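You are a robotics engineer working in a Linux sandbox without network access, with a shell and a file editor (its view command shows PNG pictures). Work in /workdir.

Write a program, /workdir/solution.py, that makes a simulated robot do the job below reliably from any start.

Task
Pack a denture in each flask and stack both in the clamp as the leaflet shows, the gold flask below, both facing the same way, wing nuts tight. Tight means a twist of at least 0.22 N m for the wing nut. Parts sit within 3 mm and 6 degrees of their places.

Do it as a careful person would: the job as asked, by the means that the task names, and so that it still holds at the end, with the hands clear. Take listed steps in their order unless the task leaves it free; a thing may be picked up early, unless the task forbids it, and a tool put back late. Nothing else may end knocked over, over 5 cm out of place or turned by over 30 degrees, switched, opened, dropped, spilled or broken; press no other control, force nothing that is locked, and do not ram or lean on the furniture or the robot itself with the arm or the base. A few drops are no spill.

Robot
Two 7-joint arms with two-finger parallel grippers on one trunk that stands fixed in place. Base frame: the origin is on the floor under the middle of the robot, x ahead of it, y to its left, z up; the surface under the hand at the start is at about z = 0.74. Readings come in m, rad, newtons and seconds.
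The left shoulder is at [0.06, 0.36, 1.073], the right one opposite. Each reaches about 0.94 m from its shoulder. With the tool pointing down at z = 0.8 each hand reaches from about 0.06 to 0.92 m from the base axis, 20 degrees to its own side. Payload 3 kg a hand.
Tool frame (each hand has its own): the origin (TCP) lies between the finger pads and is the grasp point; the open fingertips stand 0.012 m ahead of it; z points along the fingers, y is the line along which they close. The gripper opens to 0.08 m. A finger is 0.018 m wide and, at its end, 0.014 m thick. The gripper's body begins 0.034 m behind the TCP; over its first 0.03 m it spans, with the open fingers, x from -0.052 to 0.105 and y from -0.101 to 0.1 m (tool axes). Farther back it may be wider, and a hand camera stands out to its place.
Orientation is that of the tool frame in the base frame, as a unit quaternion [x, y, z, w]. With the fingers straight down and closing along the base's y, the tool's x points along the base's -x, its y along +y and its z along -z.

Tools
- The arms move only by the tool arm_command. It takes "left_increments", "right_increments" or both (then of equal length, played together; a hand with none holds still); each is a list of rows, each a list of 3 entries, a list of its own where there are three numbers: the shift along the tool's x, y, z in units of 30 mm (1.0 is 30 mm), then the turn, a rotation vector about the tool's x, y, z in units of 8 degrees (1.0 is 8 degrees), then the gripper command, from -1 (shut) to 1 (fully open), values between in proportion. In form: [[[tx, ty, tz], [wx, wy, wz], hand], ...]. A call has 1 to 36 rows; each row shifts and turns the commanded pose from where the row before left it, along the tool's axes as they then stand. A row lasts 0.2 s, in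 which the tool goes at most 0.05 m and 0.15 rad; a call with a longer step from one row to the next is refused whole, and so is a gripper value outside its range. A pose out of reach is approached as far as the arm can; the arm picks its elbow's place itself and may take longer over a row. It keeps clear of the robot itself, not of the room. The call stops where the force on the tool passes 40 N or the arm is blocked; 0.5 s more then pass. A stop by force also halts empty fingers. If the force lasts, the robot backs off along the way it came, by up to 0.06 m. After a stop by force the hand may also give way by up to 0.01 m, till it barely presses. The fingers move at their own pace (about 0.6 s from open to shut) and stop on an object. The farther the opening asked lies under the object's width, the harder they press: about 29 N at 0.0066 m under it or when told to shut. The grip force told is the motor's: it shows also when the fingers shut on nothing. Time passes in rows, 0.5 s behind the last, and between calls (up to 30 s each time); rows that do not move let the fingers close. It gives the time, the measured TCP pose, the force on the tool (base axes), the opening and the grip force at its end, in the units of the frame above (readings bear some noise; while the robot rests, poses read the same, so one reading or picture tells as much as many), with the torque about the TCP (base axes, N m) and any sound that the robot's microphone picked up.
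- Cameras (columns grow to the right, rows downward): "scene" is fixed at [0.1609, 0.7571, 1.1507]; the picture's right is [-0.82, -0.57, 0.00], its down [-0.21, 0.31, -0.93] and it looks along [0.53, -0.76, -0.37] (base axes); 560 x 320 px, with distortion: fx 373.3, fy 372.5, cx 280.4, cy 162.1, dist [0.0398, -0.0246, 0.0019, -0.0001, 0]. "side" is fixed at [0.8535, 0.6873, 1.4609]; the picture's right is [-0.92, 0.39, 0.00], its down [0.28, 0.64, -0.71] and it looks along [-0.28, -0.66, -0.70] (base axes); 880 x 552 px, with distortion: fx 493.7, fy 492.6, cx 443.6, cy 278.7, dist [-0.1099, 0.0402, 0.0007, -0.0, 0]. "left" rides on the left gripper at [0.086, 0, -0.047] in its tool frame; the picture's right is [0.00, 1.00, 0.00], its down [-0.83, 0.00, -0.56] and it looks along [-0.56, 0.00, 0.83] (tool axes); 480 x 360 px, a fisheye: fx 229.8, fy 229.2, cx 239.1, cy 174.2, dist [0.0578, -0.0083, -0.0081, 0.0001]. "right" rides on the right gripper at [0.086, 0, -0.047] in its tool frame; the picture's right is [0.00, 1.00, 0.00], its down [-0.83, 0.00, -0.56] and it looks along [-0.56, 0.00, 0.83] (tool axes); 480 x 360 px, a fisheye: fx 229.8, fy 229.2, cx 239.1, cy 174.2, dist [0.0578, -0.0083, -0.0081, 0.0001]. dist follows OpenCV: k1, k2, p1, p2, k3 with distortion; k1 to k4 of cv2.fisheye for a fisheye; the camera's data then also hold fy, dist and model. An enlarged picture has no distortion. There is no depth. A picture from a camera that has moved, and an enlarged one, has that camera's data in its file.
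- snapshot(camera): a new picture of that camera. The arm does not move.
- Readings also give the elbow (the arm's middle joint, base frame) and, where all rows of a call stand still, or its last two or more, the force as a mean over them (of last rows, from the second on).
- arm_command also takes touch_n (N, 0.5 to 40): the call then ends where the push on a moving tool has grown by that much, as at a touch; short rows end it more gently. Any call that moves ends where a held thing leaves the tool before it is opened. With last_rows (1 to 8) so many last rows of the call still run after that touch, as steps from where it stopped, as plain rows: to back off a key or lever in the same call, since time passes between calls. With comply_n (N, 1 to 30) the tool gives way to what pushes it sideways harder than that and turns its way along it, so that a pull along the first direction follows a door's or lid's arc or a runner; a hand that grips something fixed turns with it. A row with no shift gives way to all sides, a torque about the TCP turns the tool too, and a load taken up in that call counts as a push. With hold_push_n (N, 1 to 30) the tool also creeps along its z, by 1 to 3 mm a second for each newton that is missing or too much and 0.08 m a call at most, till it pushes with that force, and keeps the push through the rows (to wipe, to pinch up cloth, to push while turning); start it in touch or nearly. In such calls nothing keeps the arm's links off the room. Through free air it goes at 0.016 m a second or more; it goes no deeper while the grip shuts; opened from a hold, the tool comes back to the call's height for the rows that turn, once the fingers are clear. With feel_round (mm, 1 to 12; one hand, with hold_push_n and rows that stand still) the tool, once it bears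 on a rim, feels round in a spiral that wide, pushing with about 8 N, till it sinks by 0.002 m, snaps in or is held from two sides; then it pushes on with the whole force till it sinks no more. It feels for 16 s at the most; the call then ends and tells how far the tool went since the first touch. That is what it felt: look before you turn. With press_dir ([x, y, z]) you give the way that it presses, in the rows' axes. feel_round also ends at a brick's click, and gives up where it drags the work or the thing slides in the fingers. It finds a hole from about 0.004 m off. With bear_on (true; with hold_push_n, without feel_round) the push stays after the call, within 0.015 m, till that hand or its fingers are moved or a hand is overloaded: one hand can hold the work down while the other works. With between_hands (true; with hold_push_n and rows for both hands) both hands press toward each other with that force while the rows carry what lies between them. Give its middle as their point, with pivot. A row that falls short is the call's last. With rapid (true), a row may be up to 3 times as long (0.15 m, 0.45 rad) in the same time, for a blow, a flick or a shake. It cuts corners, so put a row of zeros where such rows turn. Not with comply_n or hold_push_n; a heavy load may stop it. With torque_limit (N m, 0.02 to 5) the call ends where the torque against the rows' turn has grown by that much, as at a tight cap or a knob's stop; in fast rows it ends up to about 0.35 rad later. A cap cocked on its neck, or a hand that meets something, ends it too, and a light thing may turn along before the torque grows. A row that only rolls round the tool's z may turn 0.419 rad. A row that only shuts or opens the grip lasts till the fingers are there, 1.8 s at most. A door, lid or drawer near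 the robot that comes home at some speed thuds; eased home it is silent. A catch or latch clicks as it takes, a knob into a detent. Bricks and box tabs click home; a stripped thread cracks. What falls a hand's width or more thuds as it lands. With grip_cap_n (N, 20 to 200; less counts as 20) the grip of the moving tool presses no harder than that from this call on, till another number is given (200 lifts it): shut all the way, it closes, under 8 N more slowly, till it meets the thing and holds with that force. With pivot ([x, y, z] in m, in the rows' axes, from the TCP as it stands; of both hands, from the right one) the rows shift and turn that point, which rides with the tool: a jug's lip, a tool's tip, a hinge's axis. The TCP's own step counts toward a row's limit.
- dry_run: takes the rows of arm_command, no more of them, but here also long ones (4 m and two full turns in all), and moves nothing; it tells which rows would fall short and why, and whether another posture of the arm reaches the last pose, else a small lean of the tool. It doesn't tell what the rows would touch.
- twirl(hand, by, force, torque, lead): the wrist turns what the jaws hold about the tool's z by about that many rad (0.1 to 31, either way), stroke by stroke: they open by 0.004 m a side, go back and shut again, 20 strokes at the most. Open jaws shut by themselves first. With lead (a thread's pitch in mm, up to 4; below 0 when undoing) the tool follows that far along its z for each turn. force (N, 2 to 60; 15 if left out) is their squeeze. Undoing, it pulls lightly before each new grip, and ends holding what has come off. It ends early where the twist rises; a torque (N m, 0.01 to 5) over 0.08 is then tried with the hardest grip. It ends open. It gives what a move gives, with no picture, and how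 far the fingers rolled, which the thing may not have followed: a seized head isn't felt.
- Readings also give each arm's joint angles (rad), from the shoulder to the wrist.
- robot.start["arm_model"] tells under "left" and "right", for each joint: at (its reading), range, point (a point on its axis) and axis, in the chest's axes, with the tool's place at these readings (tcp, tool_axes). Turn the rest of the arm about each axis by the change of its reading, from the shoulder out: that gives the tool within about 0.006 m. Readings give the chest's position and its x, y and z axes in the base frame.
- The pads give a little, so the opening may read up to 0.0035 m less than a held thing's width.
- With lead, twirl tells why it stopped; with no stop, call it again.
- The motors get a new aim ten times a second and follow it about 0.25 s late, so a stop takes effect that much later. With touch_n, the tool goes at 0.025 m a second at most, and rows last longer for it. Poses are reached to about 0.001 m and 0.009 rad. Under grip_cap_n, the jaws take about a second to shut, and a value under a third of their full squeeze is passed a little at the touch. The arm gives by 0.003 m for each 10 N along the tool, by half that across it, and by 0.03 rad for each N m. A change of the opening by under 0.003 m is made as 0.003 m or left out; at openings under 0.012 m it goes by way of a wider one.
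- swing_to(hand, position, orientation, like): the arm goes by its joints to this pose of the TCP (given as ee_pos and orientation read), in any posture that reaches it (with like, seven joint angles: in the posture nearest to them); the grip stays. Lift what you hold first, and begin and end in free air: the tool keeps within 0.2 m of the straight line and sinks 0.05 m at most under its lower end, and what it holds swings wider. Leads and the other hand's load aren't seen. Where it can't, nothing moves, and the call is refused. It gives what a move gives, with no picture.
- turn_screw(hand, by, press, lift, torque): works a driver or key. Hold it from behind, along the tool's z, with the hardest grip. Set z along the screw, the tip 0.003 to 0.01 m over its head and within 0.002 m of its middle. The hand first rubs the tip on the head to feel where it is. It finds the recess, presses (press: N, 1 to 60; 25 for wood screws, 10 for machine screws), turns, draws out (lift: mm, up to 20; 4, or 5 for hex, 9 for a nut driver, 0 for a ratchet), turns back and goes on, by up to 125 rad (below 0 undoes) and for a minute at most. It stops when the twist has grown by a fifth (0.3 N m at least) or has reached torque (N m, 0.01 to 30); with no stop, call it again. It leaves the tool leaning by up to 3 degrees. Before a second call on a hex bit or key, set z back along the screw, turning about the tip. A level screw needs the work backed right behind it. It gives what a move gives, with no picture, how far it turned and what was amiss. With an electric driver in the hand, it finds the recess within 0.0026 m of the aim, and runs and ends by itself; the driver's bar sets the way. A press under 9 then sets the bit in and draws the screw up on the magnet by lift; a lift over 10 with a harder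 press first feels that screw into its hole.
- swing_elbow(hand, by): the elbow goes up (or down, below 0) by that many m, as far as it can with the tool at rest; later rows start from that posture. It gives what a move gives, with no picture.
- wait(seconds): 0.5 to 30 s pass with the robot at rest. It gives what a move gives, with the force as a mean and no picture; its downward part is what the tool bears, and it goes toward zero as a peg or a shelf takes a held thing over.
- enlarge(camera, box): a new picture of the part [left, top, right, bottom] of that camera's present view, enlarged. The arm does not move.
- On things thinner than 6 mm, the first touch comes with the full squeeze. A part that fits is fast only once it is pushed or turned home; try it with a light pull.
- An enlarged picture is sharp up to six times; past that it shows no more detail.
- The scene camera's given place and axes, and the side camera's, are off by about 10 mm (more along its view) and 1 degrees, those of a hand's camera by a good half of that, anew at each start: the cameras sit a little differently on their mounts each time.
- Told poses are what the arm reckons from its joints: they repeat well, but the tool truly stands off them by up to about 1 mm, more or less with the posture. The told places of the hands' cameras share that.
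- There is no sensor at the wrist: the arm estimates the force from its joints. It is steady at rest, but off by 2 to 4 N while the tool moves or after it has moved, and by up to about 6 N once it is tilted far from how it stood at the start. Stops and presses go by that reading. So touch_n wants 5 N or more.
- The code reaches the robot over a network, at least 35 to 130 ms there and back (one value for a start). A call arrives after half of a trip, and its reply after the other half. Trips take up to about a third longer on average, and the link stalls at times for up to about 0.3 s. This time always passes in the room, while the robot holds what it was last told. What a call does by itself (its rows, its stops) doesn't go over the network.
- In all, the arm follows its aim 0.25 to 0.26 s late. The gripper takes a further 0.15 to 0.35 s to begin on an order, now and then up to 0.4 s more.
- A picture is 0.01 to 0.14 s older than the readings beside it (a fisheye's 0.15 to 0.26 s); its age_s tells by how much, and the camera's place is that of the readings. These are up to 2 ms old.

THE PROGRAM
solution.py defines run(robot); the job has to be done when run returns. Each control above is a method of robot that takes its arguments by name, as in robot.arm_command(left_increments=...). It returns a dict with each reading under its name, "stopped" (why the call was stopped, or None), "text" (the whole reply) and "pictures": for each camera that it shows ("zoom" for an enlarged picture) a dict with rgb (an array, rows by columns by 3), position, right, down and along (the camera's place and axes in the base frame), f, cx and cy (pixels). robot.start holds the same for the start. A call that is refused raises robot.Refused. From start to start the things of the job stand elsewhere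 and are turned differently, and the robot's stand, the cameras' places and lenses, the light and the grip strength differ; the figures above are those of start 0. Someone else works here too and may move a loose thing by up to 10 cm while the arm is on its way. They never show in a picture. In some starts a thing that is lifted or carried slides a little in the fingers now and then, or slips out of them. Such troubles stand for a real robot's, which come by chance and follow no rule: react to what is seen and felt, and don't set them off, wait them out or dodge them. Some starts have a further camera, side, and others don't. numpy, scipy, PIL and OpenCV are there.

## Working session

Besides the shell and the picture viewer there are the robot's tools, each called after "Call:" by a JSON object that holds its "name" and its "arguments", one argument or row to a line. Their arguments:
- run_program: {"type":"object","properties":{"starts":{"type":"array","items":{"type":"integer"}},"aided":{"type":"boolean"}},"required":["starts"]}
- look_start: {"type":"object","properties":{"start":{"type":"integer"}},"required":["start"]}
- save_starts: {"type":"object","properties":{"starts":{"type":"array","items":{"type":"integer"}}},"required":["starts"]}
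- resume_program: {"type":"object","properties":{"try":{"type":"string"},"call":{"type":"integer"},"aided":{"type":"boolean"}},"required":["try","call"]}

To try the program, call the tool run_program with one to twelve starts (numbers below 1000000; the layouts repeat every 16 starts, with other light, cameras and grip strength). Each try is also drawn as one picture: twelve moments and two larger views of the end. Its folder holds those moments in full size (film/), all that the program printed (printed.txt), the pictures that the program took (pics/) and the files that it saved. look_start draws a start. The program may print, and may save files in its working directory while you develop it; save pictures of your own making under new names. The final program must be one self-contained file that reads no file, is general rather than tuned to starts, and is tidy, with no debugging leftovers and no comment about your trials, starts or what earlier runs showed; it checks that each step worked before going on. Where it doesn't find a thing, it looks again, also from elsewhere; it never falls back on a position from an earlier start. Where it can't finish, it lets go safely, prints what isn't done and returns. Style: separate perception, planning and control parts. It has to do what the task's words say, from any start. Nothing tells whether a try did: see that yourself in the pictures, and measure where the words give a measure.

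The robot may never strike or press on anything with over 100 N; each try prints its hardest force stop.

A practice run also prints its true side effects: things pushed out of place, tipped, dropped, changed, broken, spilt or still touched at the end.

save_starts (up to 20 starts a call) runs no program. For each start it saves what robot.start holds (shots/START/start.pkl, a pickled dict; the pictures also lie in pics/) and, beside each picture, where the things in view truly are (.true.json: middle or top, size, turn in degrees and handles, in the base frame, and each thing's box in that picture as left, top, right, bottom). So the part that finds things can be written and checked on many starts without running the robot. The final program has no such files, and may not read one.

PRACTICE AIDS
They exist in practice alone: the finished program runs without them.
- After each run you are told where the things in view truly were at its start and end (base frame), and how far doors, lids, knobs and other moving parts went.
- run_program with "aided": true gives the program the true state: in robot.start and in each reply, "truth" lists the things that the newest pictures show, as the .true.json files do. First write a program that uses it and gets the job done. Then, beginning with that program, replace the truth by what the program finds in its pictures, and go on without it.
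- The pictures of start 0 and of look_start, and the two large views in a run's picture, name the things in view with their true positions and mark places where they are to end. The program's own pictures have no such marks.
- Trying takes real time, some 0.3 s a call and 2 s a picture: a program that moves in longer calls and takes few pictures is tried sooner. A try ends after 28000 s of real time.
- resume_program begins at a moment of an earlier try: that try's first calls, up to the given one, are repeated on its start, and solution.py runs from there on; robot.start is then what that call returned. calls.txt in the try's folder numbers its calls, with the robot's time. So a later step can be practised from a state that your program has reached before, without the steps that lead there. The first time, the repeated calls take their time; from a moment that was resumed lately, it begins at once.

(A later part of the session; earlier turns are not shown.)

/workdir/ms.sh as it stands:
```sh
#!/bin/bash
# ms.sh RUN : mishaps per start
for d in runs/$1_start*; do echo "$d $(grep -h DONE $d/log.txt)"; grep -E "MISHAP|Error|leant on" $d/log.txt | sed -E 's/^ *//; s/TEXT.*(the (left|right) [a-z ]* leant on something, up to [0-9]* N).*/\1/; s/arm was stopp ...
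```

Call:
{"name": "run_program", "arguments": {
  "starts": [93,95,69,92,66,65,82,67,68,70,78,98]
}}

```text
start 93: the program ran to its end; ended at 2001 s after 1224 calls; force stops 0; side effects: none; picture: runs/035_start93/film.png
truly, at the start (base frame, m): flask clamp middle [0.651, 0.022, 0.843], turned -92.0 degrees; gold flask bottom middle [0.537, 0.201, 0.756], turned -99.0 degrees; knock-out disc middle [0.84, 0.316, 0.747], turned 51.0 degrees; plaster mould middle [0.523, 0.34, 0.754], turned 112.0 degrees; upper denture middle [0.798, 0.156, 0.748], turned -82.0 degrees; gold flask top middle [0.711, 0.173, 0.758], turned -89.0 degrees; gold flask lid middle [0.7, 0.299, 0.749], turned 116.0 degrees; silver flask bottom middle [0.511, -0.171, 0.756], turned 139.0 degrees; knock-out disc middle [0.843, -0.274, 0.747], turned 75.0 degrees; plaster mould middle [0.556, -0.319, 0.754], turned 97.0 degrees; upper denture middle [0.809, -0.175, 0.748], turned 141.0 degrees; silver flask top middle [0.691, -0.156, 0.758], turned -119.0 degrees; silver flask lid middle [0.672, -0.364, 0.749], turned -107.0 degrees; pressure bar middle [0.747, 0.015, 0.746], turned -90.0 degrees; red spring middle [0.855, 0.081, 0.761], turned -90.0 degrees; thick washer middle [0.793, 0.08, 0.751], turned 81.0 degrees
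truly, at the end (base frame, m): flask clamp middle [0.65, 0.022, 0.843], turned -92.0 degrees; gold flask bottom middle [0.651, 0.022, 0.77], turned -92.0 degrees; knock-out disc middle [0.651, 0.022, 0.769], turned 39.0 degrees; plaster mould middle [0.651, 0.022, 0.781], turned -92.0 degrees; upper denture middle [0.652, 0.022, 0.795], turned -92.0 degrees; gold flask top middle [0.651, 0.022, 0.799], turned -92.0 degrees; gold flask lid middle [0.651, 0.022, 0.82], turned -92.0 degrees; silver flask bottom middle [0.651, 0.022, 0.838], turned -93.0 degrees; knock-out disc middle [0.651, 0.023, 0.837], turned -45.0 degrees; plaster mould middle [0.651, 0.023, 0.848], turned -93.0 degrees; upper denture middle [0.652, 0.023, 0.863], turned -93.0 degrees; silver flask top middle [0.651, 0.022, 0.866], turned -92.0 degrees; silver flask lid middle [0.651, 0.022, 0.888], turned -92.0 degrees; pressure bar middle [0.65, 0.022, 0.895], turned 88.0 degrees; red spring middle [0.648, -0.039, 0.912], turned -12.0 degrees; thick washer middle [0.653, 0.084, 0.927], turned -72.0 degrees
Both flasks are packed and clamped, and the wing nuts are tight.

start 95: the program ran to its end; ended at 2586 s after 1640 calls; force stops 0; side effects: none; picture: runs/035_start95/film.png
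truly, at the start (base frame, m): flask clamp middle [0.649, 0.022, 0.843], turned -97.0 degrees; gold flask bottom middle [0.511, 0.035, 0.756], turned -59.0 degrees; knock-out disc middle [0.842, 0.222, 0.747], turned 93.0 degrees; plaster mould middle [0.459, 0.224, 0.754], turned -156.0 degrees; upper denture middle [0.59, 0.236, 0.748], turned 13.0 degrees; gold flask top middle [0.723, 0.175, 0.758], turned -93.0 degrees; gold flask lid middle [0.76, 0.311, 0.749], turned -96.0 degrees; silver flask bottom middle [0.554, -0.144, 0.756], turned -89.0 degrees; knock-out disc middle [0.805, -0.301, 0.747], turned 56.0 degrees; plaster mould middle [0.566, -0.302, 0.754], turned 107.0 degrees; upper denture middle [0.815, -0.198, 0.748], turned 87.0 degrees; silver flask top middle [0.681, -0.168, 0.758], turned -109.0 degrees; silver flask lid middle [0.692, -0.347, 0.749], turned 116.0 degrees; pressure bar middle [0.756, 0.013, 0.746], turned -91.0 degrees; red spring middle [0.783, -0.137, 0.751], turned -135.0 degrees; thick washer middle [0.885, 0.276, 0.743], turned -172.0 degrees
truly, at the end (base frame, m): flask clamp middle [0.658, 0.02, 0.843], turned -98.0 degrees; gold flask bottom middle [0.658, 0.02, 0.77], turned -98.0 degrees; knock-out disc middle [0.658, 0.02, 0.769], turned 107.0 degrees; plaster mould middle [0.659, 0.021, 0.849], turned -98.0 degrees; upper denture middle [0.659, 0.02, 0.795], turned -98.0 degrees; gold flask top middle [0.658, 0.02, 0.799], turned -99.0 degrees; gold flask lid middle [0.658, 0.02, 0.82], turned -99.0 degrees; silver flask bottom middle [0.658, 0.02, 0.838], turned -98.0 degrees; knock-out disc middle [0.659, 0.021, 0.837], turned 12.0 degrees; plaster mould middle [0.658, 0.02, 0.781], turned -98.0 degrees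; upper denture middle [0.659, 0.021, 0.863], turned -98.0 degrees; silver flask top middle [0.658, 0.02, 0.867], turned -98.0 degrees; silver flask lid middle [0.658, 0.02, 0.888], turned -98.0 degrees; pressure bar middle [0.658, 0.02, 0.895], turned -98.0 degrees; red spring middle [0.667, 0.082, 0.913], turned -139.0 degrees; thick washer middle [0.667, 0.082, 0.927], turned -51.0 degrees
Both flasks are packed and clamped, and the wing nuts are tight.

start 69: the program ran to its end; ended at 1993 s after 1294 calls; force stops 1, the hardest at 40 N; side effects: none; picture: runs/035_start69/film.png
truly, at the start (base frame, m): flask clamp middle [0.595, -0.035, 0.843], turned -90.0 degrees; gold flask bottom middle [0.554, 0.119, 0.756], turned 167.0 degrees; knock-out disc middle [0.815, 0.329, 0.747], turned -127.0 degrees; plaster mould middle [0.415, 0.229, 0.754], turned 10.0 degrees; upper denture middle [0.763, 0.218, 0.748], turned 170.0 degrees; gold flask top middle [0.669, 0.127, 0.758], turned -90.0 degrees; gold flask lid middle [0.596, 0.267, 0.749], turned 4.0 degrees; silver flask bottom middle [0.464, -0.172, 0.756], turned -80.0 degrees; knock-out disc middle [0.809, -0.301, 0.747], turned -112.0 degrees; plaster mould middle [0.49, -0.307, 0.754], turned -140.0 degrees; upper denture middle [0.7, -0.242, 0.748], turned -158.0 degrees; silver flask top middle [0.435, -0.046, 0.758], turned -6.0 degrees; silver flask lid middle [0.612, -0.351, 0.749], turned -7.0 degrees; pressure bar middle [0.692, -0.058, 0.746], turned 86.0 degrees; red spring middle [0.751, 0.131, 0.751], turned -120.0 degrees; thick washer middle [0.831, -0.3, 0.747], turned -122.0 degrees
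truly, at the end (base frame, m): flask clamp middle [0.595, -0.035, 0.843], turned -90.0 degrees; gold flask bottom middle [0.595, -0.035, 0.77], turned 90.0 degrees; knock-out disc middle [0.595, -0.035, 0.769], turned 105.0 degrees; plaster mould middle [0.596, -0.036, 0.781], turned 90.0 degrees; upper denture middle [0.595, -0.036, 0.795], turned 90.0 degrees; gold flask top middle [0.596, -0.036, 0.799], turned 90.0 degrees; gold flask lid middle [0.596, -0.036, 0.82], turned 90.0 degrees; silver flask bottom middle [0.596, -0.036, 0.838], turned 90.0 degrees; knock-out disc middle [0.596, -0.037, 0.837], turned -80.0 degrees; plaster mould middle [0.596, -0.036, 0.849], turned 90.0 degrees; upper denture middle [0.595, -0.037, 0.863], turned 90.0 degrees; silver flask top middle [0.595, -0.036, 0.867], turned 90.0 degrees; silver flask lid middle [0.595, -0.035, 0.888], turned 90.0 degrees; pressure bar middle [0.595, -0.035, 0.895], turned 90.0 degrees; red spring middle [0.595, -0.097, 0.912], turned -126.0 degrees; thick washer middle [0.596, -0.097, 0.927], turned 1.0 degrees
Both flasks are packed and clamped, and the wing nuts are tight.

start 92: the program ran to its end; ended at 1813 s after 1142 calls; force stops 0; side effects: none; picture: runs/035_start92/film.png
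truly, at the start (base frame, m): flask clamp middle [0.607, 0.075, 0.843], turned -90.0 degrees; gold flask bottom middle [0.467, 0.249, 0.756], turned -107.0 degrees; knock-out disc middle [0.825, 0.343, 0.747], turned 96.0 degrees; plaster mould middle [0.459, 0.372, 0.754], turned 80.0 degrees; upper denture middle [0.744, 0.233, 0.748], turned -71.0 degrees; gold flask top middle [0.651, 0.223, 0.758], turned -90.0 degrees; gold flask lid middle [0.668, 0.358, 0.749], turned -91.0 degrees; silver flask bottom middle [0.402, -0.05, 0.756], turned -18.0 degrees; knock-out disc middle [0.733, -0.255, 0.747], turned -20.0 degrees; plaster mould middle [0.471, -0.219, 0.754], turned -177.0 degrees; upper denture middle [0.775, -0.148, 0.748], turned -106.0 degrees; silver flask top middle [0.572, -0.08, 0.758], turned -107.0 degrees; silver flask lid middle [0.626, -0.299, 0.749], turned -168.0 degrees; pressure bar middle [0.707, 0.07, 0.746], turned -87.0 degrees; red spring middle [0.815, 0.397, 0.751], turned 20.0 degrees; thick washer middle [0.483, 0.064, 0.743], turned -2.0 degrees
truly, at the end (base frame, m): flask clamp middle [0.607, 0.075, 0.843], turned -91.0 degrees; gold flask bottom middle [0.607, 0.075, 0.77], turned 89.0 degrees; knock-out disc middle [0.608, 0.075, 0.769], turned 71.0 degrees; plaster mould middle [0.607, 0.075, 0.781], turned 89.0 degrees; upper denture middle [0.606, 0.075, 0.795], turned 89.0 degrees; gold flask top middle [0.607, 0.075, 0.799], turned 89.0 degrees; gold flask lid middle [0.606, 0.075, 0.82], turned 89.0 degrees; silver flask bottom middle [0.606, 0.075, 0.838], turned 89.0 degrees; knock-out disc middle [0.607, 0.074, 0.837], turned 9.0 degrees; plaster mould middle [0.606, 0.074, 0.848], turned 88.0 degrees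; upper denture middle [0.605, 0.074, 0.863], turned 88.0 degrees; silver flask top middle [0.606, 0.075, 0.866], turned 89.0 degrees; silver flask lid middle [0.607, 0.075, 0.888], turned 89.0 degrees; pressure bar middle [0.606, 0.075, 0.895], turned 89.0 degrees; red spring middle [0.606, 0.013, 0.912], turned 93.0 degrees; thick washer middle [0.606, 0.014, 0.927], turned 48.0 degrees
Both flasks are packed and clamped, and the wing nuts are tight.

start 66: the program ran to its end; ended at 1964 s after 1269 calls; force stops 1, the hardest at 40 N; side effects: none; picture: runs/035_start66/film.png
truly, at the start (base frame, m): flask clamp middle [0.494, 0.014, 0.843], turned 171.0 degrees; gold flask bottom middle [0.449, 0.182, 0.756], turned -87.0 degrees; knock-out disc middle [0.77, 0.287, 0.747], turned -113.0 degrees; plaster mould middle [0.45, 0.402, 0.754], turned -39.0 degrees; upper denture middle [0.768, 0.211, 0.748], turned 1.0 degrees; gold flask top middle [0.6, 0.239, 0.758], turned -93.0 degrees; gold flask lid middle [0.676, 0.361, 0.749], turned -85.0 degrees; silver flask bottom middle [0.422, -0.127, 0.756], turned -46.0 degrees; knock-out disc middle [0.588, -0.144, 0.747], turned 178.0 degrees; plaster mould middle [0.552, -0.251, 0.754], turned -112.0 degrees; upper denture middle [0.77, -0.112, 0.748], turned -101.0 degrees; silver flask top middle [0.675, -0.093, 0.758], turned -98.0 degrees; silver flask lid middle [0.757, -0.311, 0.749], turned 159.0 degrees; pressure bar middle [0.697, 0.065, 0.746], turned -90.0 degrees; red spring middle [0.784, 0.342, 0.751], turned -9.0 degrees; thick washer middle [0.748, 0.277, 0.747], turned 169.0 degrees
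truly, at the end (base frame, m): flask clamp middle [0.494, 0.015, 0.843], turned 171.0 degrees; gold flask bottom middle [0.494, 0.015, 0.77], turned -8.0 degrees; knock-out disc middle [0.494, 0.015, 0.769], turned 67.0 degrees; plaster mould middle [0.495, 0.015, 0.781], turned -7.0 degrees; upper denture middle [0.495, 0.015, 0.795], turned -7.0 degrees; gold flask top middle [0.494, 0.014, 0.799], turned -8.0 degrees; gold flask lid middle [0.493, 0.014, 0.82], turned -7.0 degrees; silver flask bottom middle [0.493, 0.014, 0.838], turned -8.0 degrees; knock-out disc middle [0.493, 0.014, 0.837], turned 112.0 degrees; plaster mould middle [0.493, 0.014, 0.849], turned -7.0 degrees; upper denture middle [0.493, 0.015, 0.863], turned -7.0 degrees; silver flask top middle [0.493, 0.015, 0.867], turned -9.0 degrees; silver flask lid middle [0.494, 0.014, 0.888], turned -9.0 degrees; pressure bar middle [0.494, 0.014, 0.895], turned 171.0 degrees; red spring middle [0.556, 0.005, 0.912], turned -14.0 degrees; thick washer middle [0.433, 0.024, 0.927], turned -154.0 degrees
Both flasks are packed and clamped, and the wing nuts are tight.

start 65: the program ran to its end; ended at 1896 s after 1226 calls; force stops 0; side effects: none; picture: runs/035_start65/film.png
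truly, at the start (base frame, m): flask clamp middle [0.594, 0.011, 0.843], turned -94.0 degrees; gold flask bottom middle [0.459, 0.148, 0.756], turned -94.0 degrees; knock-out disc middle [0.783, 0.154, 0.747], turned 22.0 degrees; plaster mould middle [0.486, 0.332, 0.754], turned -72.0 degrees; upper denture middle [0.83, 0.344, 0.748], turned 9.0 degrees; gold flask top middle [0.669, 0.177, 0.758], turned -90.0 degrees; gold flask lid middle [0.656, 0.294, 0.749], turned 168.0 degrees; silver flask bottom middle [0.438, 0.024, 0.756], turned -67.0 degrees; knock-out disc middle [0.606, -0.211, 0.747], turned -130.0 degrees; plaster mould middle [0.451, -0.135, 0.754], turned -82.0 degrees; upper denture middle [0.762, -0.154, 0.748], turned 170.0 degrees; silver flask top middle [0.485, -0.298, 0.758], turned -101.0 degrees; silver flask lid middle [0.734, -0.402, 0.749], turned -91.0 degrees; pressure bar middle [0.697, 0.015, 0.746], turned -90.0 degrees; red spring middle [0.521, -0.121, 0.751], turned -159.0 degrees; thick washer middle [0.523, -0.195, 0.743], turned -50.0 degrees
truly, at the end (base frame, m): flask clamp middle [0.594, 0.011, 0.843], turned -94.0 degrees; gold flask bottom middle [0.594, 0.011, 0.77], turned -94.0 degrees; knock-out disc middle [0.595, 0.011, 0.769], turned -114.0 degrees; plaster mould middle [0.595, 0.011, 0.781], turned -94.0 degrees; upper denture middle [0.596, 0.011, 0.795], turned -94.0 degrees; gold flask top middle [0.595, 0.011, 0.799], turned -95.0 degrees; gold flask lid middle [0.595, 0.011, 0.82], turned -95.0 degrees; silver flask bottom middle [0.594, 0.011, 0.838], turned -95.0 degrees; knock-out disc middle [0.595, 0.012, 0.837], turned -170.0 degrees; plaster mould middle [0.594, 0.012, 0.849], turned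 -95.0 degrees; upper denture middle [0.595, 0.011, 0.863], turned -95.0 degrees; silver flask top middle [0.595, 0.011, 0.867], turned -95.0 degrees; silver flask lid middle [0.595, 0.011, 0.888], turned -95.0 degrees; pressure bar middle [0.594, 0.01, 0.895], turned -94.0 degrees; red spring middle [0.59, -0.051, 0.912], turned -164.0 degrees; thick washer middle [0.59, -0.051, 0.927], turned 158.0 degrees
Both flasks are packed and clamped, and the wing nuts are tight.

start 82: the program ran to its end; ended at 1737 s after 1111 calls; force stops 0; side effects: none; picture: runs/035_start82/film.png
truly, at the start (base frame, m): flask clamp middle [0.494, 0.014, 0.843], turned 171.0 degrees; gold flask bottom middle [0.449, 0.182, 0.756], turned -87.0 degrees; knock-out disc middle [0.77, 0.287, 0.747], turned -113.0 degrees; plaster mould middle [0.45, 0.402, 0.754], turned -39.0 degrees; upper denture middle [0.768, 0.211, 0.748], turned 1.0 degrees; gold flask top middle [0.6, 0.239, 0.758], turned -93.0 degrees; gold flask lid middle [0.676, 0.361, 0.749], turned -85.0 degrees; silver flask bottom middle [0.422, -0.127, 0.756], turned -46.0 degrees; knock-out disc middle [0.588, -0.144, 0.747], turned 178.0 degrees; plaster mould middle [0.552, -0.251, 0.754], turned -112.0 degrees; upper denture middle [0.77, -0.112, 0.748], turned -101.0 degrees; silver flask top middle [0.675, -0.093, 0.758], turned -98.0 degrees; silver flask lid middle [0.757, -0.311, 0.749], turned 159.0 degrees; pressure bar middle [0.697, 0.065, 0.746], turned -90.0 degrees; red spring middle [0.784, 0.342, 0.751], turned -9.0 degrees; thick washer middle [0.748, 0.277, 0.747], turned 169.0 degrees
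truly, at the end (base frame, m): flask clamp middle [0.494, 0.014, 0.843], turned 171.0 degrees; gold flask bottom middle [0.494, 0.014, 0.77], turned -8.0 degrees; knock-out disc middle [0.494, 0.014, 0.769], turned -20.0 degrees; plaster mould middle [0.493, 0.014, 0.781], turned -8.0 degrees; upper denture middle [0.494, 0.015, 0.795], turned -8.0 degrees; gold flask top middle [0.493, 0.014, 0.799], turned -8.0 degrees; gold flask lid middle [0.493, 0.014, 0.82], turned -8.0 degrees; silver flask bottom middle [0.492, 0.015, 0.838], turned -8.0 degrees; knock-out disc middle [0.492, 0.015, 0.837], turned 112.0 degrees; plaster mould middle [0.492, 0.015, 0.849], turned -8.0 degrees; upper denture middle [0.492, 0.016, 0.863], turned -8.0 degrees; silver flask top middle [0.493, 0.015, 0.867], turned -8.0 degrees; silver flask lid middle [0.493, 0.015, 0.888], turned -8.0 degrees; pressure bar middle [0.494, 0.015, 0.895], turned 171.0 degrees; red spring middle [0.555, 0.005, 0.912], turned -20.0 degrees; thick washer middle [0.433, 0.024, 0.927], turned 165.0 degrees
Both flasks are packed and clamped, and the wing nuts are tight.

start 67: the program ran to its end; ended at 1483 s after 988 calls; force stops 0; side effects: none; picture: runs/035_start67/film.png
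truly, at the start (base frame, m): flask clamp middle [0.511, 0.094, 0.843], turned -4.0 degrees; gold flask bottom middle [0.393, 0.231, 0.756], turned -30.0 degrees; knock-out disc middle [0.794, 0.323, 0.747], turned -10.0 degrees; plaster mould middle [0.566, 0.397, 0.754], turned 64.0 degrees; upper denture middle [0.798, 0.226, 0.748], turned -89.0 degrees; gold flask top middle [0.668, 0.228, 0.758], turned -87.0 degrees; gold flask lid middle [0.544, 0.254, 0.749], turned 49.0 degrees; silver flask bottom middle [0.503, -0.066, 0.756], turned 110.0 degrees; knock-out disc middle [0.525, -0.298, 0.747], turned 123.0 degrees; plaster mould middle [0.384, -0.238, 0.754], turned 39.0 degrees; upper denture middle [0.791, -0.148, 0.748], turned -21.0 degrees; silver flask top middle [0.661, -0.102, 0.758], turned -103.0 degrees; silver flask lid middle [0.679, -0.264, 0.749], turned -100.0 degrees; pressure bar middle [0.697, 0.065, 0.746], turned -90.0 degrees; red spring middle [0.617, -0.015, 0.751], turned 33.0 degrees; thick washer middle [0.665, 0.325, 0.743], turned 107.0 degrees
truly, at the end (base frame, m): flask clamp middle [0.511, 0.094, 0.843], turned -5.0 degrees; gold flask bottom middle [0.512, 0.093, 0.77], turned -5.0 degrees; knock-out disc middle [0.512, 0.093, 0.769], turned 74.0 degrees; plaster mould middle [0.512, 0.093, 0.781], turned -4.0 degrees; upper denture middle [0.512, 0.094, 0.795], turned -4.0 degrees; gold flask top middle [0.512, 0.094, 0.799], turned -4.0 degrees; gold flask lid middle [0.512, 0.094, 0.82], turned -4.0 degrees; silver flask bottom middle [0.512, 0.094, 0.838], turned -4.0 degrees; knock-out disc middle [0.512, 0.094, 0.837], turned 66.0 degrees; plaster mould middle [0.513, 0.094, 0.849], turned -4.0 degrees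; upper denture middle [0.513, 0.095, 0.863], turned -4.0 degrees; silver flask top middle [0.512, 0.094, 0.867], turned -5.0 degrees; silver flask lid middle [0.512, 0.094, 0.888], turned -5.0 degrees; pressure bar middle [0.511, 0.094, 0.895], turned -5.0 degrees; red spring middle [0.45, 0.099, 0.913], turned 43.0 degrees; thick washer middle [0.573, 0.089, 0.927], turned 111.0 degrees
Both flasks are packed and clamped, and the wing nuts are tight.

start 68: the program ran to its end; ended at 2536 s after 1673 calls; force stops 0; side effects: none; picture: runs/035_start68/film.png
truly, at the start (base frame, m): flask clamp middle [0.609, 0.057, 0.843], turned -90.0 degrees; gold flask bottom middle [0.429, 0.184, 0.756], turned 75.0 degrees; knock-out disc middle [0.781, 0.338, 0.747], turned 115.0 degrees; plaster mould middle [0.398, 0.322, 0.754], turned -36.0 degrees; upper denture middle [0.551, 0.323, 0.748], turned -20.0 degrees; gold flask top middle [0.742, 0.23, 0.758], turned -76.0 degrees; gold flask lid middle [0.684, 0.362, 0.749], turned -85.0 degrees; silver flask bottom middle [0.556, -0.14, 0.756], turned 168.0 degrees; knock-out disc middle [0.773, -0.19, 0.747], turned -80.0 degrees; plaster mould middle [0.521, -0.277, 0.754], turned -131.0 degrees; upper denture middle [0.625, -0.322, 0.748], turned 84.0 degrees; silver flask top middle [0.675, -0.104, 0.758], turned -91.0 degrees; silver flask lid middle [0.669, -0.219, 0.749], turned -90.0 degrees; pressure bar middle [0.704, 0.05, 0.746], turned -92.0 degrees; red spring middle [0.777, 0.417, 0.751], turned -71.0 degrees; thick washer middle [0.79, -0.175, 0.747], turned 130.0 degrees
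truly, at the end (base frame, m): flask clamp middle [0.609, 0.057, 0.843], turned -90.0 degrees; gold flask bottom middle [0.609, 0.057, 0.77], turned 90.0 degrees; knock-out disc middle [0.61, 0.058, 0.769], turned 80.0 degrees; plaster mould middle [0.609, 0.058, 0.781], turned 90.0 degrees; upper denture middle [0.608, 0.057, 0.795], turned 90.0 degrees; gold flask top middle [0.609, 0.058, 0.799], turned 91.0 degrees; gold flask lid middle [0.609, 0.058, 0.82], turned 91.0 degrees; silver flask bottom middle [0.609, 0.058, 0.838], turned 91.0 degrees; knock-out disc middle [0.609, 0.057, 0.837], turned -45.0 degrees; plaster mould middle [0.609, 0.058, 0.849], turned 92.0 degrees; upper denture middle [0.608, 0.058, 0.863], turned 92.0 degrees; silver flask top middle [0.609, 0.058, 0.867], turned 91.0 degrees; silver flask lid middle [0.609, 0.058, 0.888], turned 91.0 degrees; pressure bar middle [0.609, 0.057, 0.896], turned -90.0 degrees; red spring middle [0.429, 0.23, 0.749], turned 91.0 degrees; thick washer middle [0.39, 0.041, 0.743], turned -64.0 degrees
Not done: fit the spring, fit the washer, fit the washer, fit the wing nut, fit the wing nut, tighten the wing nuts.

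start 70: the program ran to its end; ended at 1529 s after 980 calls; force stops 1, the hardest at 40 N; side effects: none; picture: runs/035_start70/film.png
truly, at the start (base frame, m): flask clamp middle [0.591, 0.075, 0.843], turned -92.0 degrees; gold flask bottom middle [0.453, 0.244, 0.756], turned -39.0 degrees; knock-out disc middle [0.747, 0.35, 0.747], turned 107.0 degrees; plaster mould middle [0.485, 0.382, 0.754], turned -53.0 degrees; upper denture middle [0.681, 0.216, 0.748], turned -74.0 degrees; gold flask top middle [0.457, 0.059, 0.758], turned 87.0 degrees; gold flask lid middle [0.639, 0.327, 0.749], turned 21.0 degrees; silver flask bottom middle [0.429, -0.062, 0.756], turned 12.0 degrees; knock-out disc middle [0.658, -0.366, 0.747], turned -45.0 degrees; plaster mould middle [0.503, -0.277, 0.754], turned 159.0 degrees; upper denture middle [0.586, -0.088, 0.748], turned -60.0 degrees; silver flask top middle [0.697, -0.1, 0.758], turned 73.0 degrees; silver flask lid middle [0.669, -0.219, 0.749], turned -90.0 degrees; pressure bar middle [0.702, 0.067, 0.746], turned -94.0 degrees; red spring middle [0.77, 0.232, 0.751], turned -45.0 degrees; thick washer middle [0.795, -0.023, 0.75], turned 42.0 degrees
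truly, at the end (base frame, m): flask clamp middle [0.59, 0.075, 0.843], turned -93.0 degrees; gold flask bottom middle [0.59, 0.075, 0.77], turned -93.0 degrees; knock-out disc middle [0.59, 0.075, 0.769], turned 37.0 degrees; plaster mould middle [0.59, 0.075, 0.781], turned -93.0 degrees; upper denture middle [0.592, 0.074, 0.795], turned -92.0 degrees; gold flask top middle [0.591, 0.075, 0.799], turned -93.0 degrees; gold flask lid middle [0.591, 0.075, 0.82], turned -92.0 degrees; silver flask bottom middle [0.591, 0.075, 0.838], turned -92.0 degrees; knock-out disc middle [0.591, 0.075, 0.837], turned -16.0 degrees; plaster mould middle [0.592, 0.076, 0.849], turned -93.0 degrees; upper denture middle [0.593, 0.076, 0.863], turned -93.0 degrees; silver flask top middle [0.591, 0.075, 0.867], turned -92.0 degrees; silver flask lid middle [0.591, 0.075, 0.888], turned -93.0 degrees; pressure bar middle [0.59, 0.075, 0.895], turned -93.0 degrees; red spring middle [0.593, 0.137, 0.913], turned -42.0 degrees; thick washer middle [0.593, 0.137, 0.927], turned 168.0 degrees
Both flasks are packed and clamped, and the wing nuts are tight.

start 78: the program ran to its end; ended at 1802 s after 1178 calls; force stops 0; side effects: none; picture: runs/035_start78/film.png
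truly, at the start (base frame, m): flask clamp middle [0.569, 0.105, 0.843], turned 3.0 degrees; gold flask bottom middle [0.523, 0.227, 0.756], turned -85.0 degrees; knock-out disc middle [0.872, 0.378, 0.747], turned 29.0 degrees; plaster mould middle [0.335, 0.219, 0.754], turned -59.0 degrees; upper denture middle [0.782, 0.262, 0.748], turned 84.0 degrees; gold flask top middle [0.669, 0.227, 0.758], turned -90.0 degrees; gold flask lid middle [0.588, 0.362, 0.749], turned 99.0 degrees; silver flask bottom middle [0.515, -0.097, 0.756], turned 66.0 degrees; knock-out disc middle [0.862, -0.193, 0.747], turned -107.0 degrees; plaster mould middle [0.508, -0.254, 0.754], turned -136.0 degrees; upper denture middle [0.794, -0.073, 0.748], turned -88.0 degrees; silver flask top middle [0.67, -0.137, 0.758], turned -103.0 degrees; silver flask lid middle [0.685, -0.286, 0.749], turned -56.0 degrees; pressure bar middle [0.702, 0.024, 0.746], turned -88.0 degrees; red spring middle [0.76, 0.197, 0.751], turned -78.0 degrees; thick washer middle [0.779, 0.087, 0.753], turned -39.0 degrees
truly, at the end (base frame, m): flask clamp middle [0.569, 0.105, 0.843], turned 3.0 degrees; gold flask bottom middle [0.569, 0.105, 0.77], turned 3.0 degrees; knock-out disc middle [0.57, 0.105, 0.769], turned -66.0 degrees; plaster mould middle [0.57, 0.105, 0.781], turned 2.0 degrees; upper denture middle [0.57, 0.106, 0.795], turned 2.0 degrees; gold flask top middle [0.57, 0.105, 0.799], turned 3.0 degrees; gold flask lid middle [0.57, 0.106, 0.82], turned 3.0 degrees; silver flask bottom middle [0.57, 0.106, 0.838], turned 3.0 degrees; knock-out disc middle [0.57, 0.106, 0.837], turned 143.0 degrees; plaster mould middle [0.57, 0.106, 0.848], turned 3.0 degrees; upper denture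 middle [0.57, 0.107, 0.863], turned 2.0 degrees; silver flask top middle [0.57, 0.106, 0.866], turned 3.0 degrees; silver flask lid middle [0.57, 0.106, 0.888], turned 2.0 degrees; pressure bar middle [0.57, 0.106, 0.895], turned -177.0 degrees; red spring middle [0.631, 0.108, 0.912], turned 180.0 degrees; thick washer middle [0.508, 0.103, 0.927], turned -36.0 degrees
Both flasks are packed and clamped, and the wing nuts are tight.

start 98: the program ran to its end; ended at 1562 s after 1040 calls; force stops 1, the hardest at 40 N; side effects: none; picture: runs/035_start98/film.png
truly, at the start (base frame, m): flask clamp middle [0.494, 0.014, 0.843], turned 171.0 degrees; gold flask bottom middle [0.449, 0.182, 0.756], turned -87.0 degrees; knock-out disc middle [0.77, 0.287, 0.747], turned -113.0 degrees; plaster mould middle [0.45, 0.402, 0.754], turned -39.0 degrees; upper denture middle [0.768, 0.211, 0.748], turned 1.0 degrees; gold flask top middle [0.6, 0.239, 0.758], turned -93.0 degrees; gold flask lid middle [0.676, 0.361, 0.749], turned -85.0 degrees; silver flask bottom middle [0.422, -0.127, 0.756], turned -46.0 degrees; knock-out disc middle [0.588, -0.144, 0.747], turned 178.0 degrees; plaster mould middle [0.552, -0.251, 0.754], turned -112.0 degrees; upper denture middle [0.77, -0.112, 0.748], turned -101.0 degrees; silver flask top middle [0.675, -0.093, 0.758], turned -98.0 degrees; silver flask lid middle [0.757, -0.311, 0.749], turned 159.0 degrees; pressure bar middle [0.697, 0.065, 0.746], turned -90.0 degrees; red spring middle [0.784, 0.342, 0.751], turned -9.0 degrees; thick washer middle [0.748, 0.277, 0.747], turned 169.0 degrees
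truly, at the end (base frame, m): flask clamp middle [0.494, 0.015, 0.843], turned 171.0 degrees; gold flask bottom middle [0.494, 0.015, 0.77], turned -9.0 degrees; knock-out disc middle [0.494, 0.015, 0.769], turned 78.0 degrees; plaster mould middle [0.494, 0.015, 0.781], turned -9.0 degrees; upper denture middle [0.495, 0.016, 0.795], turned -9.0 degrees; gold flask top middle [0.494, 0.015, 0.799], turned -9.0 degrees; gold flask lid middle [0.494, 0.016, 0.82], turned -9.0 degrees; silver flask bottom middle [0.494, 0.016, 0.838], turned -9.0 degrees; knock-out disc middle [0.493, 0.016, 0.837], turned 111.0 degrees; plaster mould middle [0.494, 0.016, 0.849], turned -9.0 degrees; upper denture middle [0.494, 0.018, 0.863], turned -8.0 degrees; silver flask top middle [0.494, 0.016, 0.867], turned -9.0 degrees; silver flask lid middle [0.494, 0.016, 0.888], turned -9.0 degrees; pressure bar middle [0.494, 0.016, 0.895], turned 171.0 degrees; red spring middle [0.555, 0.005, 0.912], turned -14.0 degrees; thick washer middle [0.432, 0.025, 0.927], turned 161.0 degrees
Both flasks are packed and clamped, and the wing nuts are tight.
```

```bash
cd /workdir; ./ms.sh 035 | cut -c1-700; grep -h -B2 -A2 "STOP.*force" runs/035_start*/log.txt | cut -c1-170 | head -40
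```

```text
runs/035_start65 DONE t=1892 cpu=331 mishaps 4
   the denture slipped out of the fingers: #203
   the flask top isn't where it was: #316
   the spring slipped out of the fingers: #615
   something is in the way of the spring: #741
runs/035_start66 DONE t=1961 cpu=360 mishaps 4
   the flask bottom isn't where it was: #102
   the knock-out disc slipped out of the fingers: #264
   the flask lid slipped out of the fingers: #397 #434
runs/035_start67 DONE t=1480 cpu=161 mishaps 1
   the flask top slipped out of the fingers: #440
runs/035_start68 
   the flask lid slipped out of the fingers: #270
   the flask top slipped out of the fingers: #476
   the spring slipped out of the fingers: #615
   something is in the way of the spring: #739 #757 #858 #959 #1048 #1150
   no spring in sight: #1237
   something is in the way of the spring: #1323 #1412
   no spring in sight: #1495
   something is in the way of the spring: #1580 #1671
runs/035_start69 DONE t=1990 cpu=341 mishaps 5
   the fingers missed the plaster mould: #169
   the flask lid slipped out of the fingers: #518
   something is in the way of the flask lid: #531
   no washer in sight: #827
   the wing nut isn't where it was put: #1019
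runs/035_start70 DONE t=1525 cpu=202 mishaps 0
runs/035_start78 DONE t=1798 cpu=313 mishaps 2
   the knock-out disc isn't where it was: #136
   no way to take the washer: #740
runs/035_start82 DONE t=1734 cpu=222 mishaps 2
   the knock-out disc slipped out of the fingers: #166
   no washer in sight: #676
runs/035_start92 DONE t=1810 cpu=205 mishaps 3
   the knock-out disc slipped out of the fingers: #141
   the flask lid slipped out of the fingers: #508
   the pressure bar slipped out of the fingers: #602
runs/035_start93 DONE t=1997 cpu=384 mishaps 1
   no washer in sight: #732
runs/035_start95 DONE t=2582 cpu=549 mishaps 8
   the knock-out disc isn't seated: #159
   the plaster mould slipped out of the fingers: #240 #260 #380
   the denture won't go home: #540
   the denture can't be made out in the fingers: #568
   the denture slipped out of the fingers: #569
   no spring in sight: #1121
runs/035_start98 DONE t=1559 cpu=176 mishaps 3
   the flask bottom slipped out of the fingers: #107
   the fingers missed the plaster mould: #210
   the knock-out disc slipped out of the fingers: #385
  #991 => check_lo 0.79* 0.79 [-0.7 0.1 12.2|0.1 0.5 90.5]
  #991 => check_lo 0.79* 0.79 [-0.7 0.1 12.2|0.1 0.5 90.5]
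  #995 STOP stopped in row 25 (left hand): the force on the tool passed its limit at 40 N (the readings are from after the
  #995 lower 0.8 F[ 1.5  2.2 -0.2]
  #996 open_to 42.2 gap 42.5 N 0 F[2. 2. 0.] [391.5 180.3 753.0|0.1 0.2 -179.8]
--
  #166 grasp/track MOULD 0.89 [415.4 229.4 740.7|0.0 -0.0 10.2] d[-0.3  0.1  0.7]
  #166 => track 0.89* 0.89 [415.4 229.4 740.7|0.0 -0.0 10.2]
  #169 STOP stopped in row 1 (left hand): the force on the tool passed its limit at 40 N (the readings are from after the 
  #169 open_to 0.0 gap 62.4 N 0 F[ 0. -1.  1.] [418.6 233.3 772.2|0.1 0.2 29.0]
  #169 MISHAP the fingers missed the plaster mould
--
  #515 => check_lo 0.83* 0.83 [-15.1 0.1 12.5|0.2 -0.0 0.3]
  #520 lower 0.4 F[-0.3 -0.6  1.9]
  #521 STOP stopped in row 1 (right hand): the force on the tool passed its limit at 40 N (the readings are from after the
  #521 open_to 46.0 gap 45.5 N 0 F[-0. -1.  0.] [590.7 60.3 902.2|0.2 -0.0 -88.1]
  #525 fit_part/look_bac BAR 0.91 [591.8 75.2 890.5|-0.0 -0.0 88.3] d[ 0.8 -0.3  0.5]
--
  #207 grasp/track MOULD 0.91 [450.4 401.1 741.8|-0.0 -0.0 -38.7] d[ 0.1 -0.2  1.8]
  #207 => track 0.90* 0.90 [450.4 401.1 741.9|-0.0 -0.0 -38.7]
  #210 STOP stopped in row 1 (left hand): the force on the tool passed its limit at 40 N (the readings are from after the 
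  #210 open_to 0.0 gap 61.2 N 0 F[ 2. -2. -0.] [455.0 400.9 772.9|0.1 -0.1 78.1]
  #210 MISHAP the fingers missed the plaster mould
```

```bash
cd /workdir && awk '/^STEP 14/{f=1} f' runs/035_start68/log.txt | grep -E "STEP|MISHAP|pick|=> fit_any|read_survey|lower" | cut -c1-260 | head -70
```

```text
STEP 14 spring call 725 t=1055 cpu=215
  pick spring [528.7 199.9 749.0|-56.2 -11.3 11.4] left lean 5 cost 17.7 ((0, 0, 15), 90) -> [-18.4 0.0 5.8|57.1 0.0 0.0]
  #739 MISHAP something is in the way of the spring
STEP 14 spring call 744 t=1110 cpu=286
  pick spring [529.0 199.7 749.0|-56.2 -11.1 11.1] left lean 20 cost 22.5 ((0, 0, 15), 90) -> [-17.6 0.0 12.2|53.8 0.0 0.0]
  #757 MISHAP something is in the way of the spring
  #836 read_survey clamp(609,57)0.00 bottom(609,57)0.91 disc(610,58)0.93 mould(609,57)0.97 denture(608,57)0.88 top(609,58)0.92 lid(609,58)0.83 bottom(609,58)0.95 disc(609,58)0.85 mould(609,58)0.93 denture(608,58)0.87 top(608,58)0.87 lid(608,58)0.88 bar(609,57)
STEP 14 spring call 836 t=1225 cpu=401
  pick spring [476.0 214.0 749.0|57.3 -0.5 179.5] left lean 20 cost 14.1 ((0, 0, 15), 90) -> [-17.6 0.0 12.1|53.8 0.0 0.0]
  #858 MISHAP something is in the way of the spring
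  #936 read_survey clamp(609,57)0.00 bottom(609,57)0.91 disc(609,58)0.93 mould(609,57)0.97 denture(608,57)0.88 top(609,58)0.92 lid(609,58)0.83 bottom(608,58)0.95 disc(609,58)0.85 mould(609,58)0.93 denture(608,58)0.87 top(608,58)0.87 lid(608,58)0.88 bar(609,57)
STEP 14 spring call 936 t=1392 cpu=469
  pick spring [452.2 239.1 749.0|49.5 -28.8 -149.8] left lean 20 cost 15.0 ((0, 0, 15), 90) -> [-17.6 0.0 12.2|53.8 0.0 0.0]
  #959 MISHAP something is in the way of the spring
  #1037 read_survey clamp(609,57)0.00 bottom(609,57)0.91 disc(610,58)0.93 mould(609,57)0.97 denture(608,57)0.88 top(609,58)0.92 lid(609,58)0.83 bottom(609,58)0.95 disc(609,58)0.85 mould(609,58)0.93 denture(608,58)0.87 top(608,58)0.87 lid(608,58)0.88 bar(609,57
STEP 14 spring call 1037 t=1564 cpu=541
  pick spring [470.8 228.0 749.0|-49.2 29.4 -30.8] left lean 15 cost 15.4 ((0, 0, 15), 90) -> [-18.0 0.0 10.1|55.3 0.0 0.0]
  #1048 MISHAP something is in the way of the spring
  #1128 read_survey clamp(609,57)0.00 bottom(609,57)0.91 disc(609,58)0.93 mould(609,57)0.97 denture(608,57)0.88 top(609,58)0.92 lid(609,58)0.83 bottom(608,58)0.95 disc(609,58)0.85 mould(609,58)0.93 denture(608,58)0.87 top(608,58)0.87 lid(608,58)0.88 bar(609,57
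STEP 14 spring call 1128 t=1699 cpu=590
  pick spring [440.4 230.2 749.0|-57.3 -1.1 1.1] left lean 15 cost 15.7 ((0, 0, 15), 90) -> [-18.0 0.0 10.0|55.3 0.0 0.0]
  #1150 MISHAP something is in the way of the spring
  #1228 read_survey clamp(609,57)0.00 bottom(609,57)0.91 disc(609,57)0.93 mould(609,57)0.97 denture(608,57)0.88 top(609,58)0.92 lid(609,58)0.83 bottom(608,58)0.95 disc(609,57)0.85 mould(609,58)0.93 denture(608,58)0.87 top(608,58)0.87 lid(608,58)0.88 bar(609,57
STEP 14 spring call 1228 t=1863 cpu=660
  #1237 MISHAP no spring in sight
  #1310 read_survey clamp(609,57)0.00 bottom(609,57)0.91 disc(609,58)0.93 mould(609,57)0.97 denture(608,57)0.88 top(609,58)0.92 lid(609,58)0.83 bottom(608,58)0.95 disc(609,58)0.85 mould(609,58)0.93 denture(608,58)0.87 top(608,58)0.87 lid(608,58)0.88 bar(609,57
STEP 14 spring call 1310 t=1964 cpu=698
  pick spring [440.5 229.7 749.0|-57.3 -0.9 0.9] left lean 14 cost 15.7 ((0, 0, 15), 90) -> [-18.0 0.0 9.9|55.3 0.0 0.0]
  #1323 MISHAP something is in the way of the spring
  #1401 read_survey clamp(609,57)0.00 bottom(609,57)0.91 disc(610,58)0.93 mould(609,57)0.97 denture(608,57)0.88 top(609,58)0.92 lid(609,58)0.83 bottom(609,58)0.95 disc(609,58)0.85 mould(609,58)0.93 denture(608,58)0.87 top(608,58)0.87 lid(608,58)0.88 bar(609,57
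STEP 14 spring call 1401 t=2093 cpu=751
  pick spring [440.2 230.8 749.0|-57.3 -1.1 1.1] left lean 15 cost 24.2 ((0, 0, 15), 90) -> [-21.0 0.0 -0.4|55.3 0.0 0.0]
  #1412 MISHAP something is in the way of the spring
  #1490 read_survey clamp(609,57)0.00 bottom(609,57)0.91 disc(609,58)0.93 mould(609,57)0.97 denture(608,57)0.88 top(609,58)0.92 lid(609,58)0.83 bottom(608,58)0.95 disc(609,57)0.85 mould(609,58)0.93 denture(608,58)0.87 top(608,58)0.87 lid(608,58)0.88 bar(609,57
STEP 14 spring call 1490 t=2239 cpu=860
  #1495 MISHAP no spring in sight
  #1568 read_survey clamp(609,57)0.00 bottom(609,57)0.91 disc(610,58)0.93 mould(609,57)0.97 denture(608,57)0.88 top(609,58)0.92 lid(609,58)0.83 bottom(609,58)0.95 disc(609,58)0.85 mould(609,58)0.93 denture(608,58)0.87 top(608,58)0.87 lid(608,58)0.88 bar(609,57
STEP 14 spring call 1568 t=2336 cpu=898
  pick spring [440.2 230.6 749.0|-57.3 -0.9 0.9] left lean 10 cost 19.8 ((0, 0, 15), 90) -> [-18.3 0.0 8.0|56.4 0.0 0.0]
  #1580 MISHAP something is in the way of the spring
  #1658 read_survey clamp(609,57)0.00 bottom(609,57)0.91 disc(610,58)0.93 mould(609,57)0.97 denture(608,57)0.88 top(609,58)0.92 lid(609,58)0.83 bottom(609,58)0.95 disc(609,58)0.85 mould(609,58)0.93 denture(608,58)0.87 top(608,58)0.87 lid(608,58)0.88 bar(609,57
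STEP 14 spring call 1658 t=2480 cpu=981
  pick spring [419.0 230.1 749.0|57.3 1.0 179.0] left lean 50 cost 10.7 ((0, 0, 15), 90) -> [3.1 0.0 19.1|-36.8 0.0 -180.0]
  #1671 MISHAP something is in the way of the spring
```

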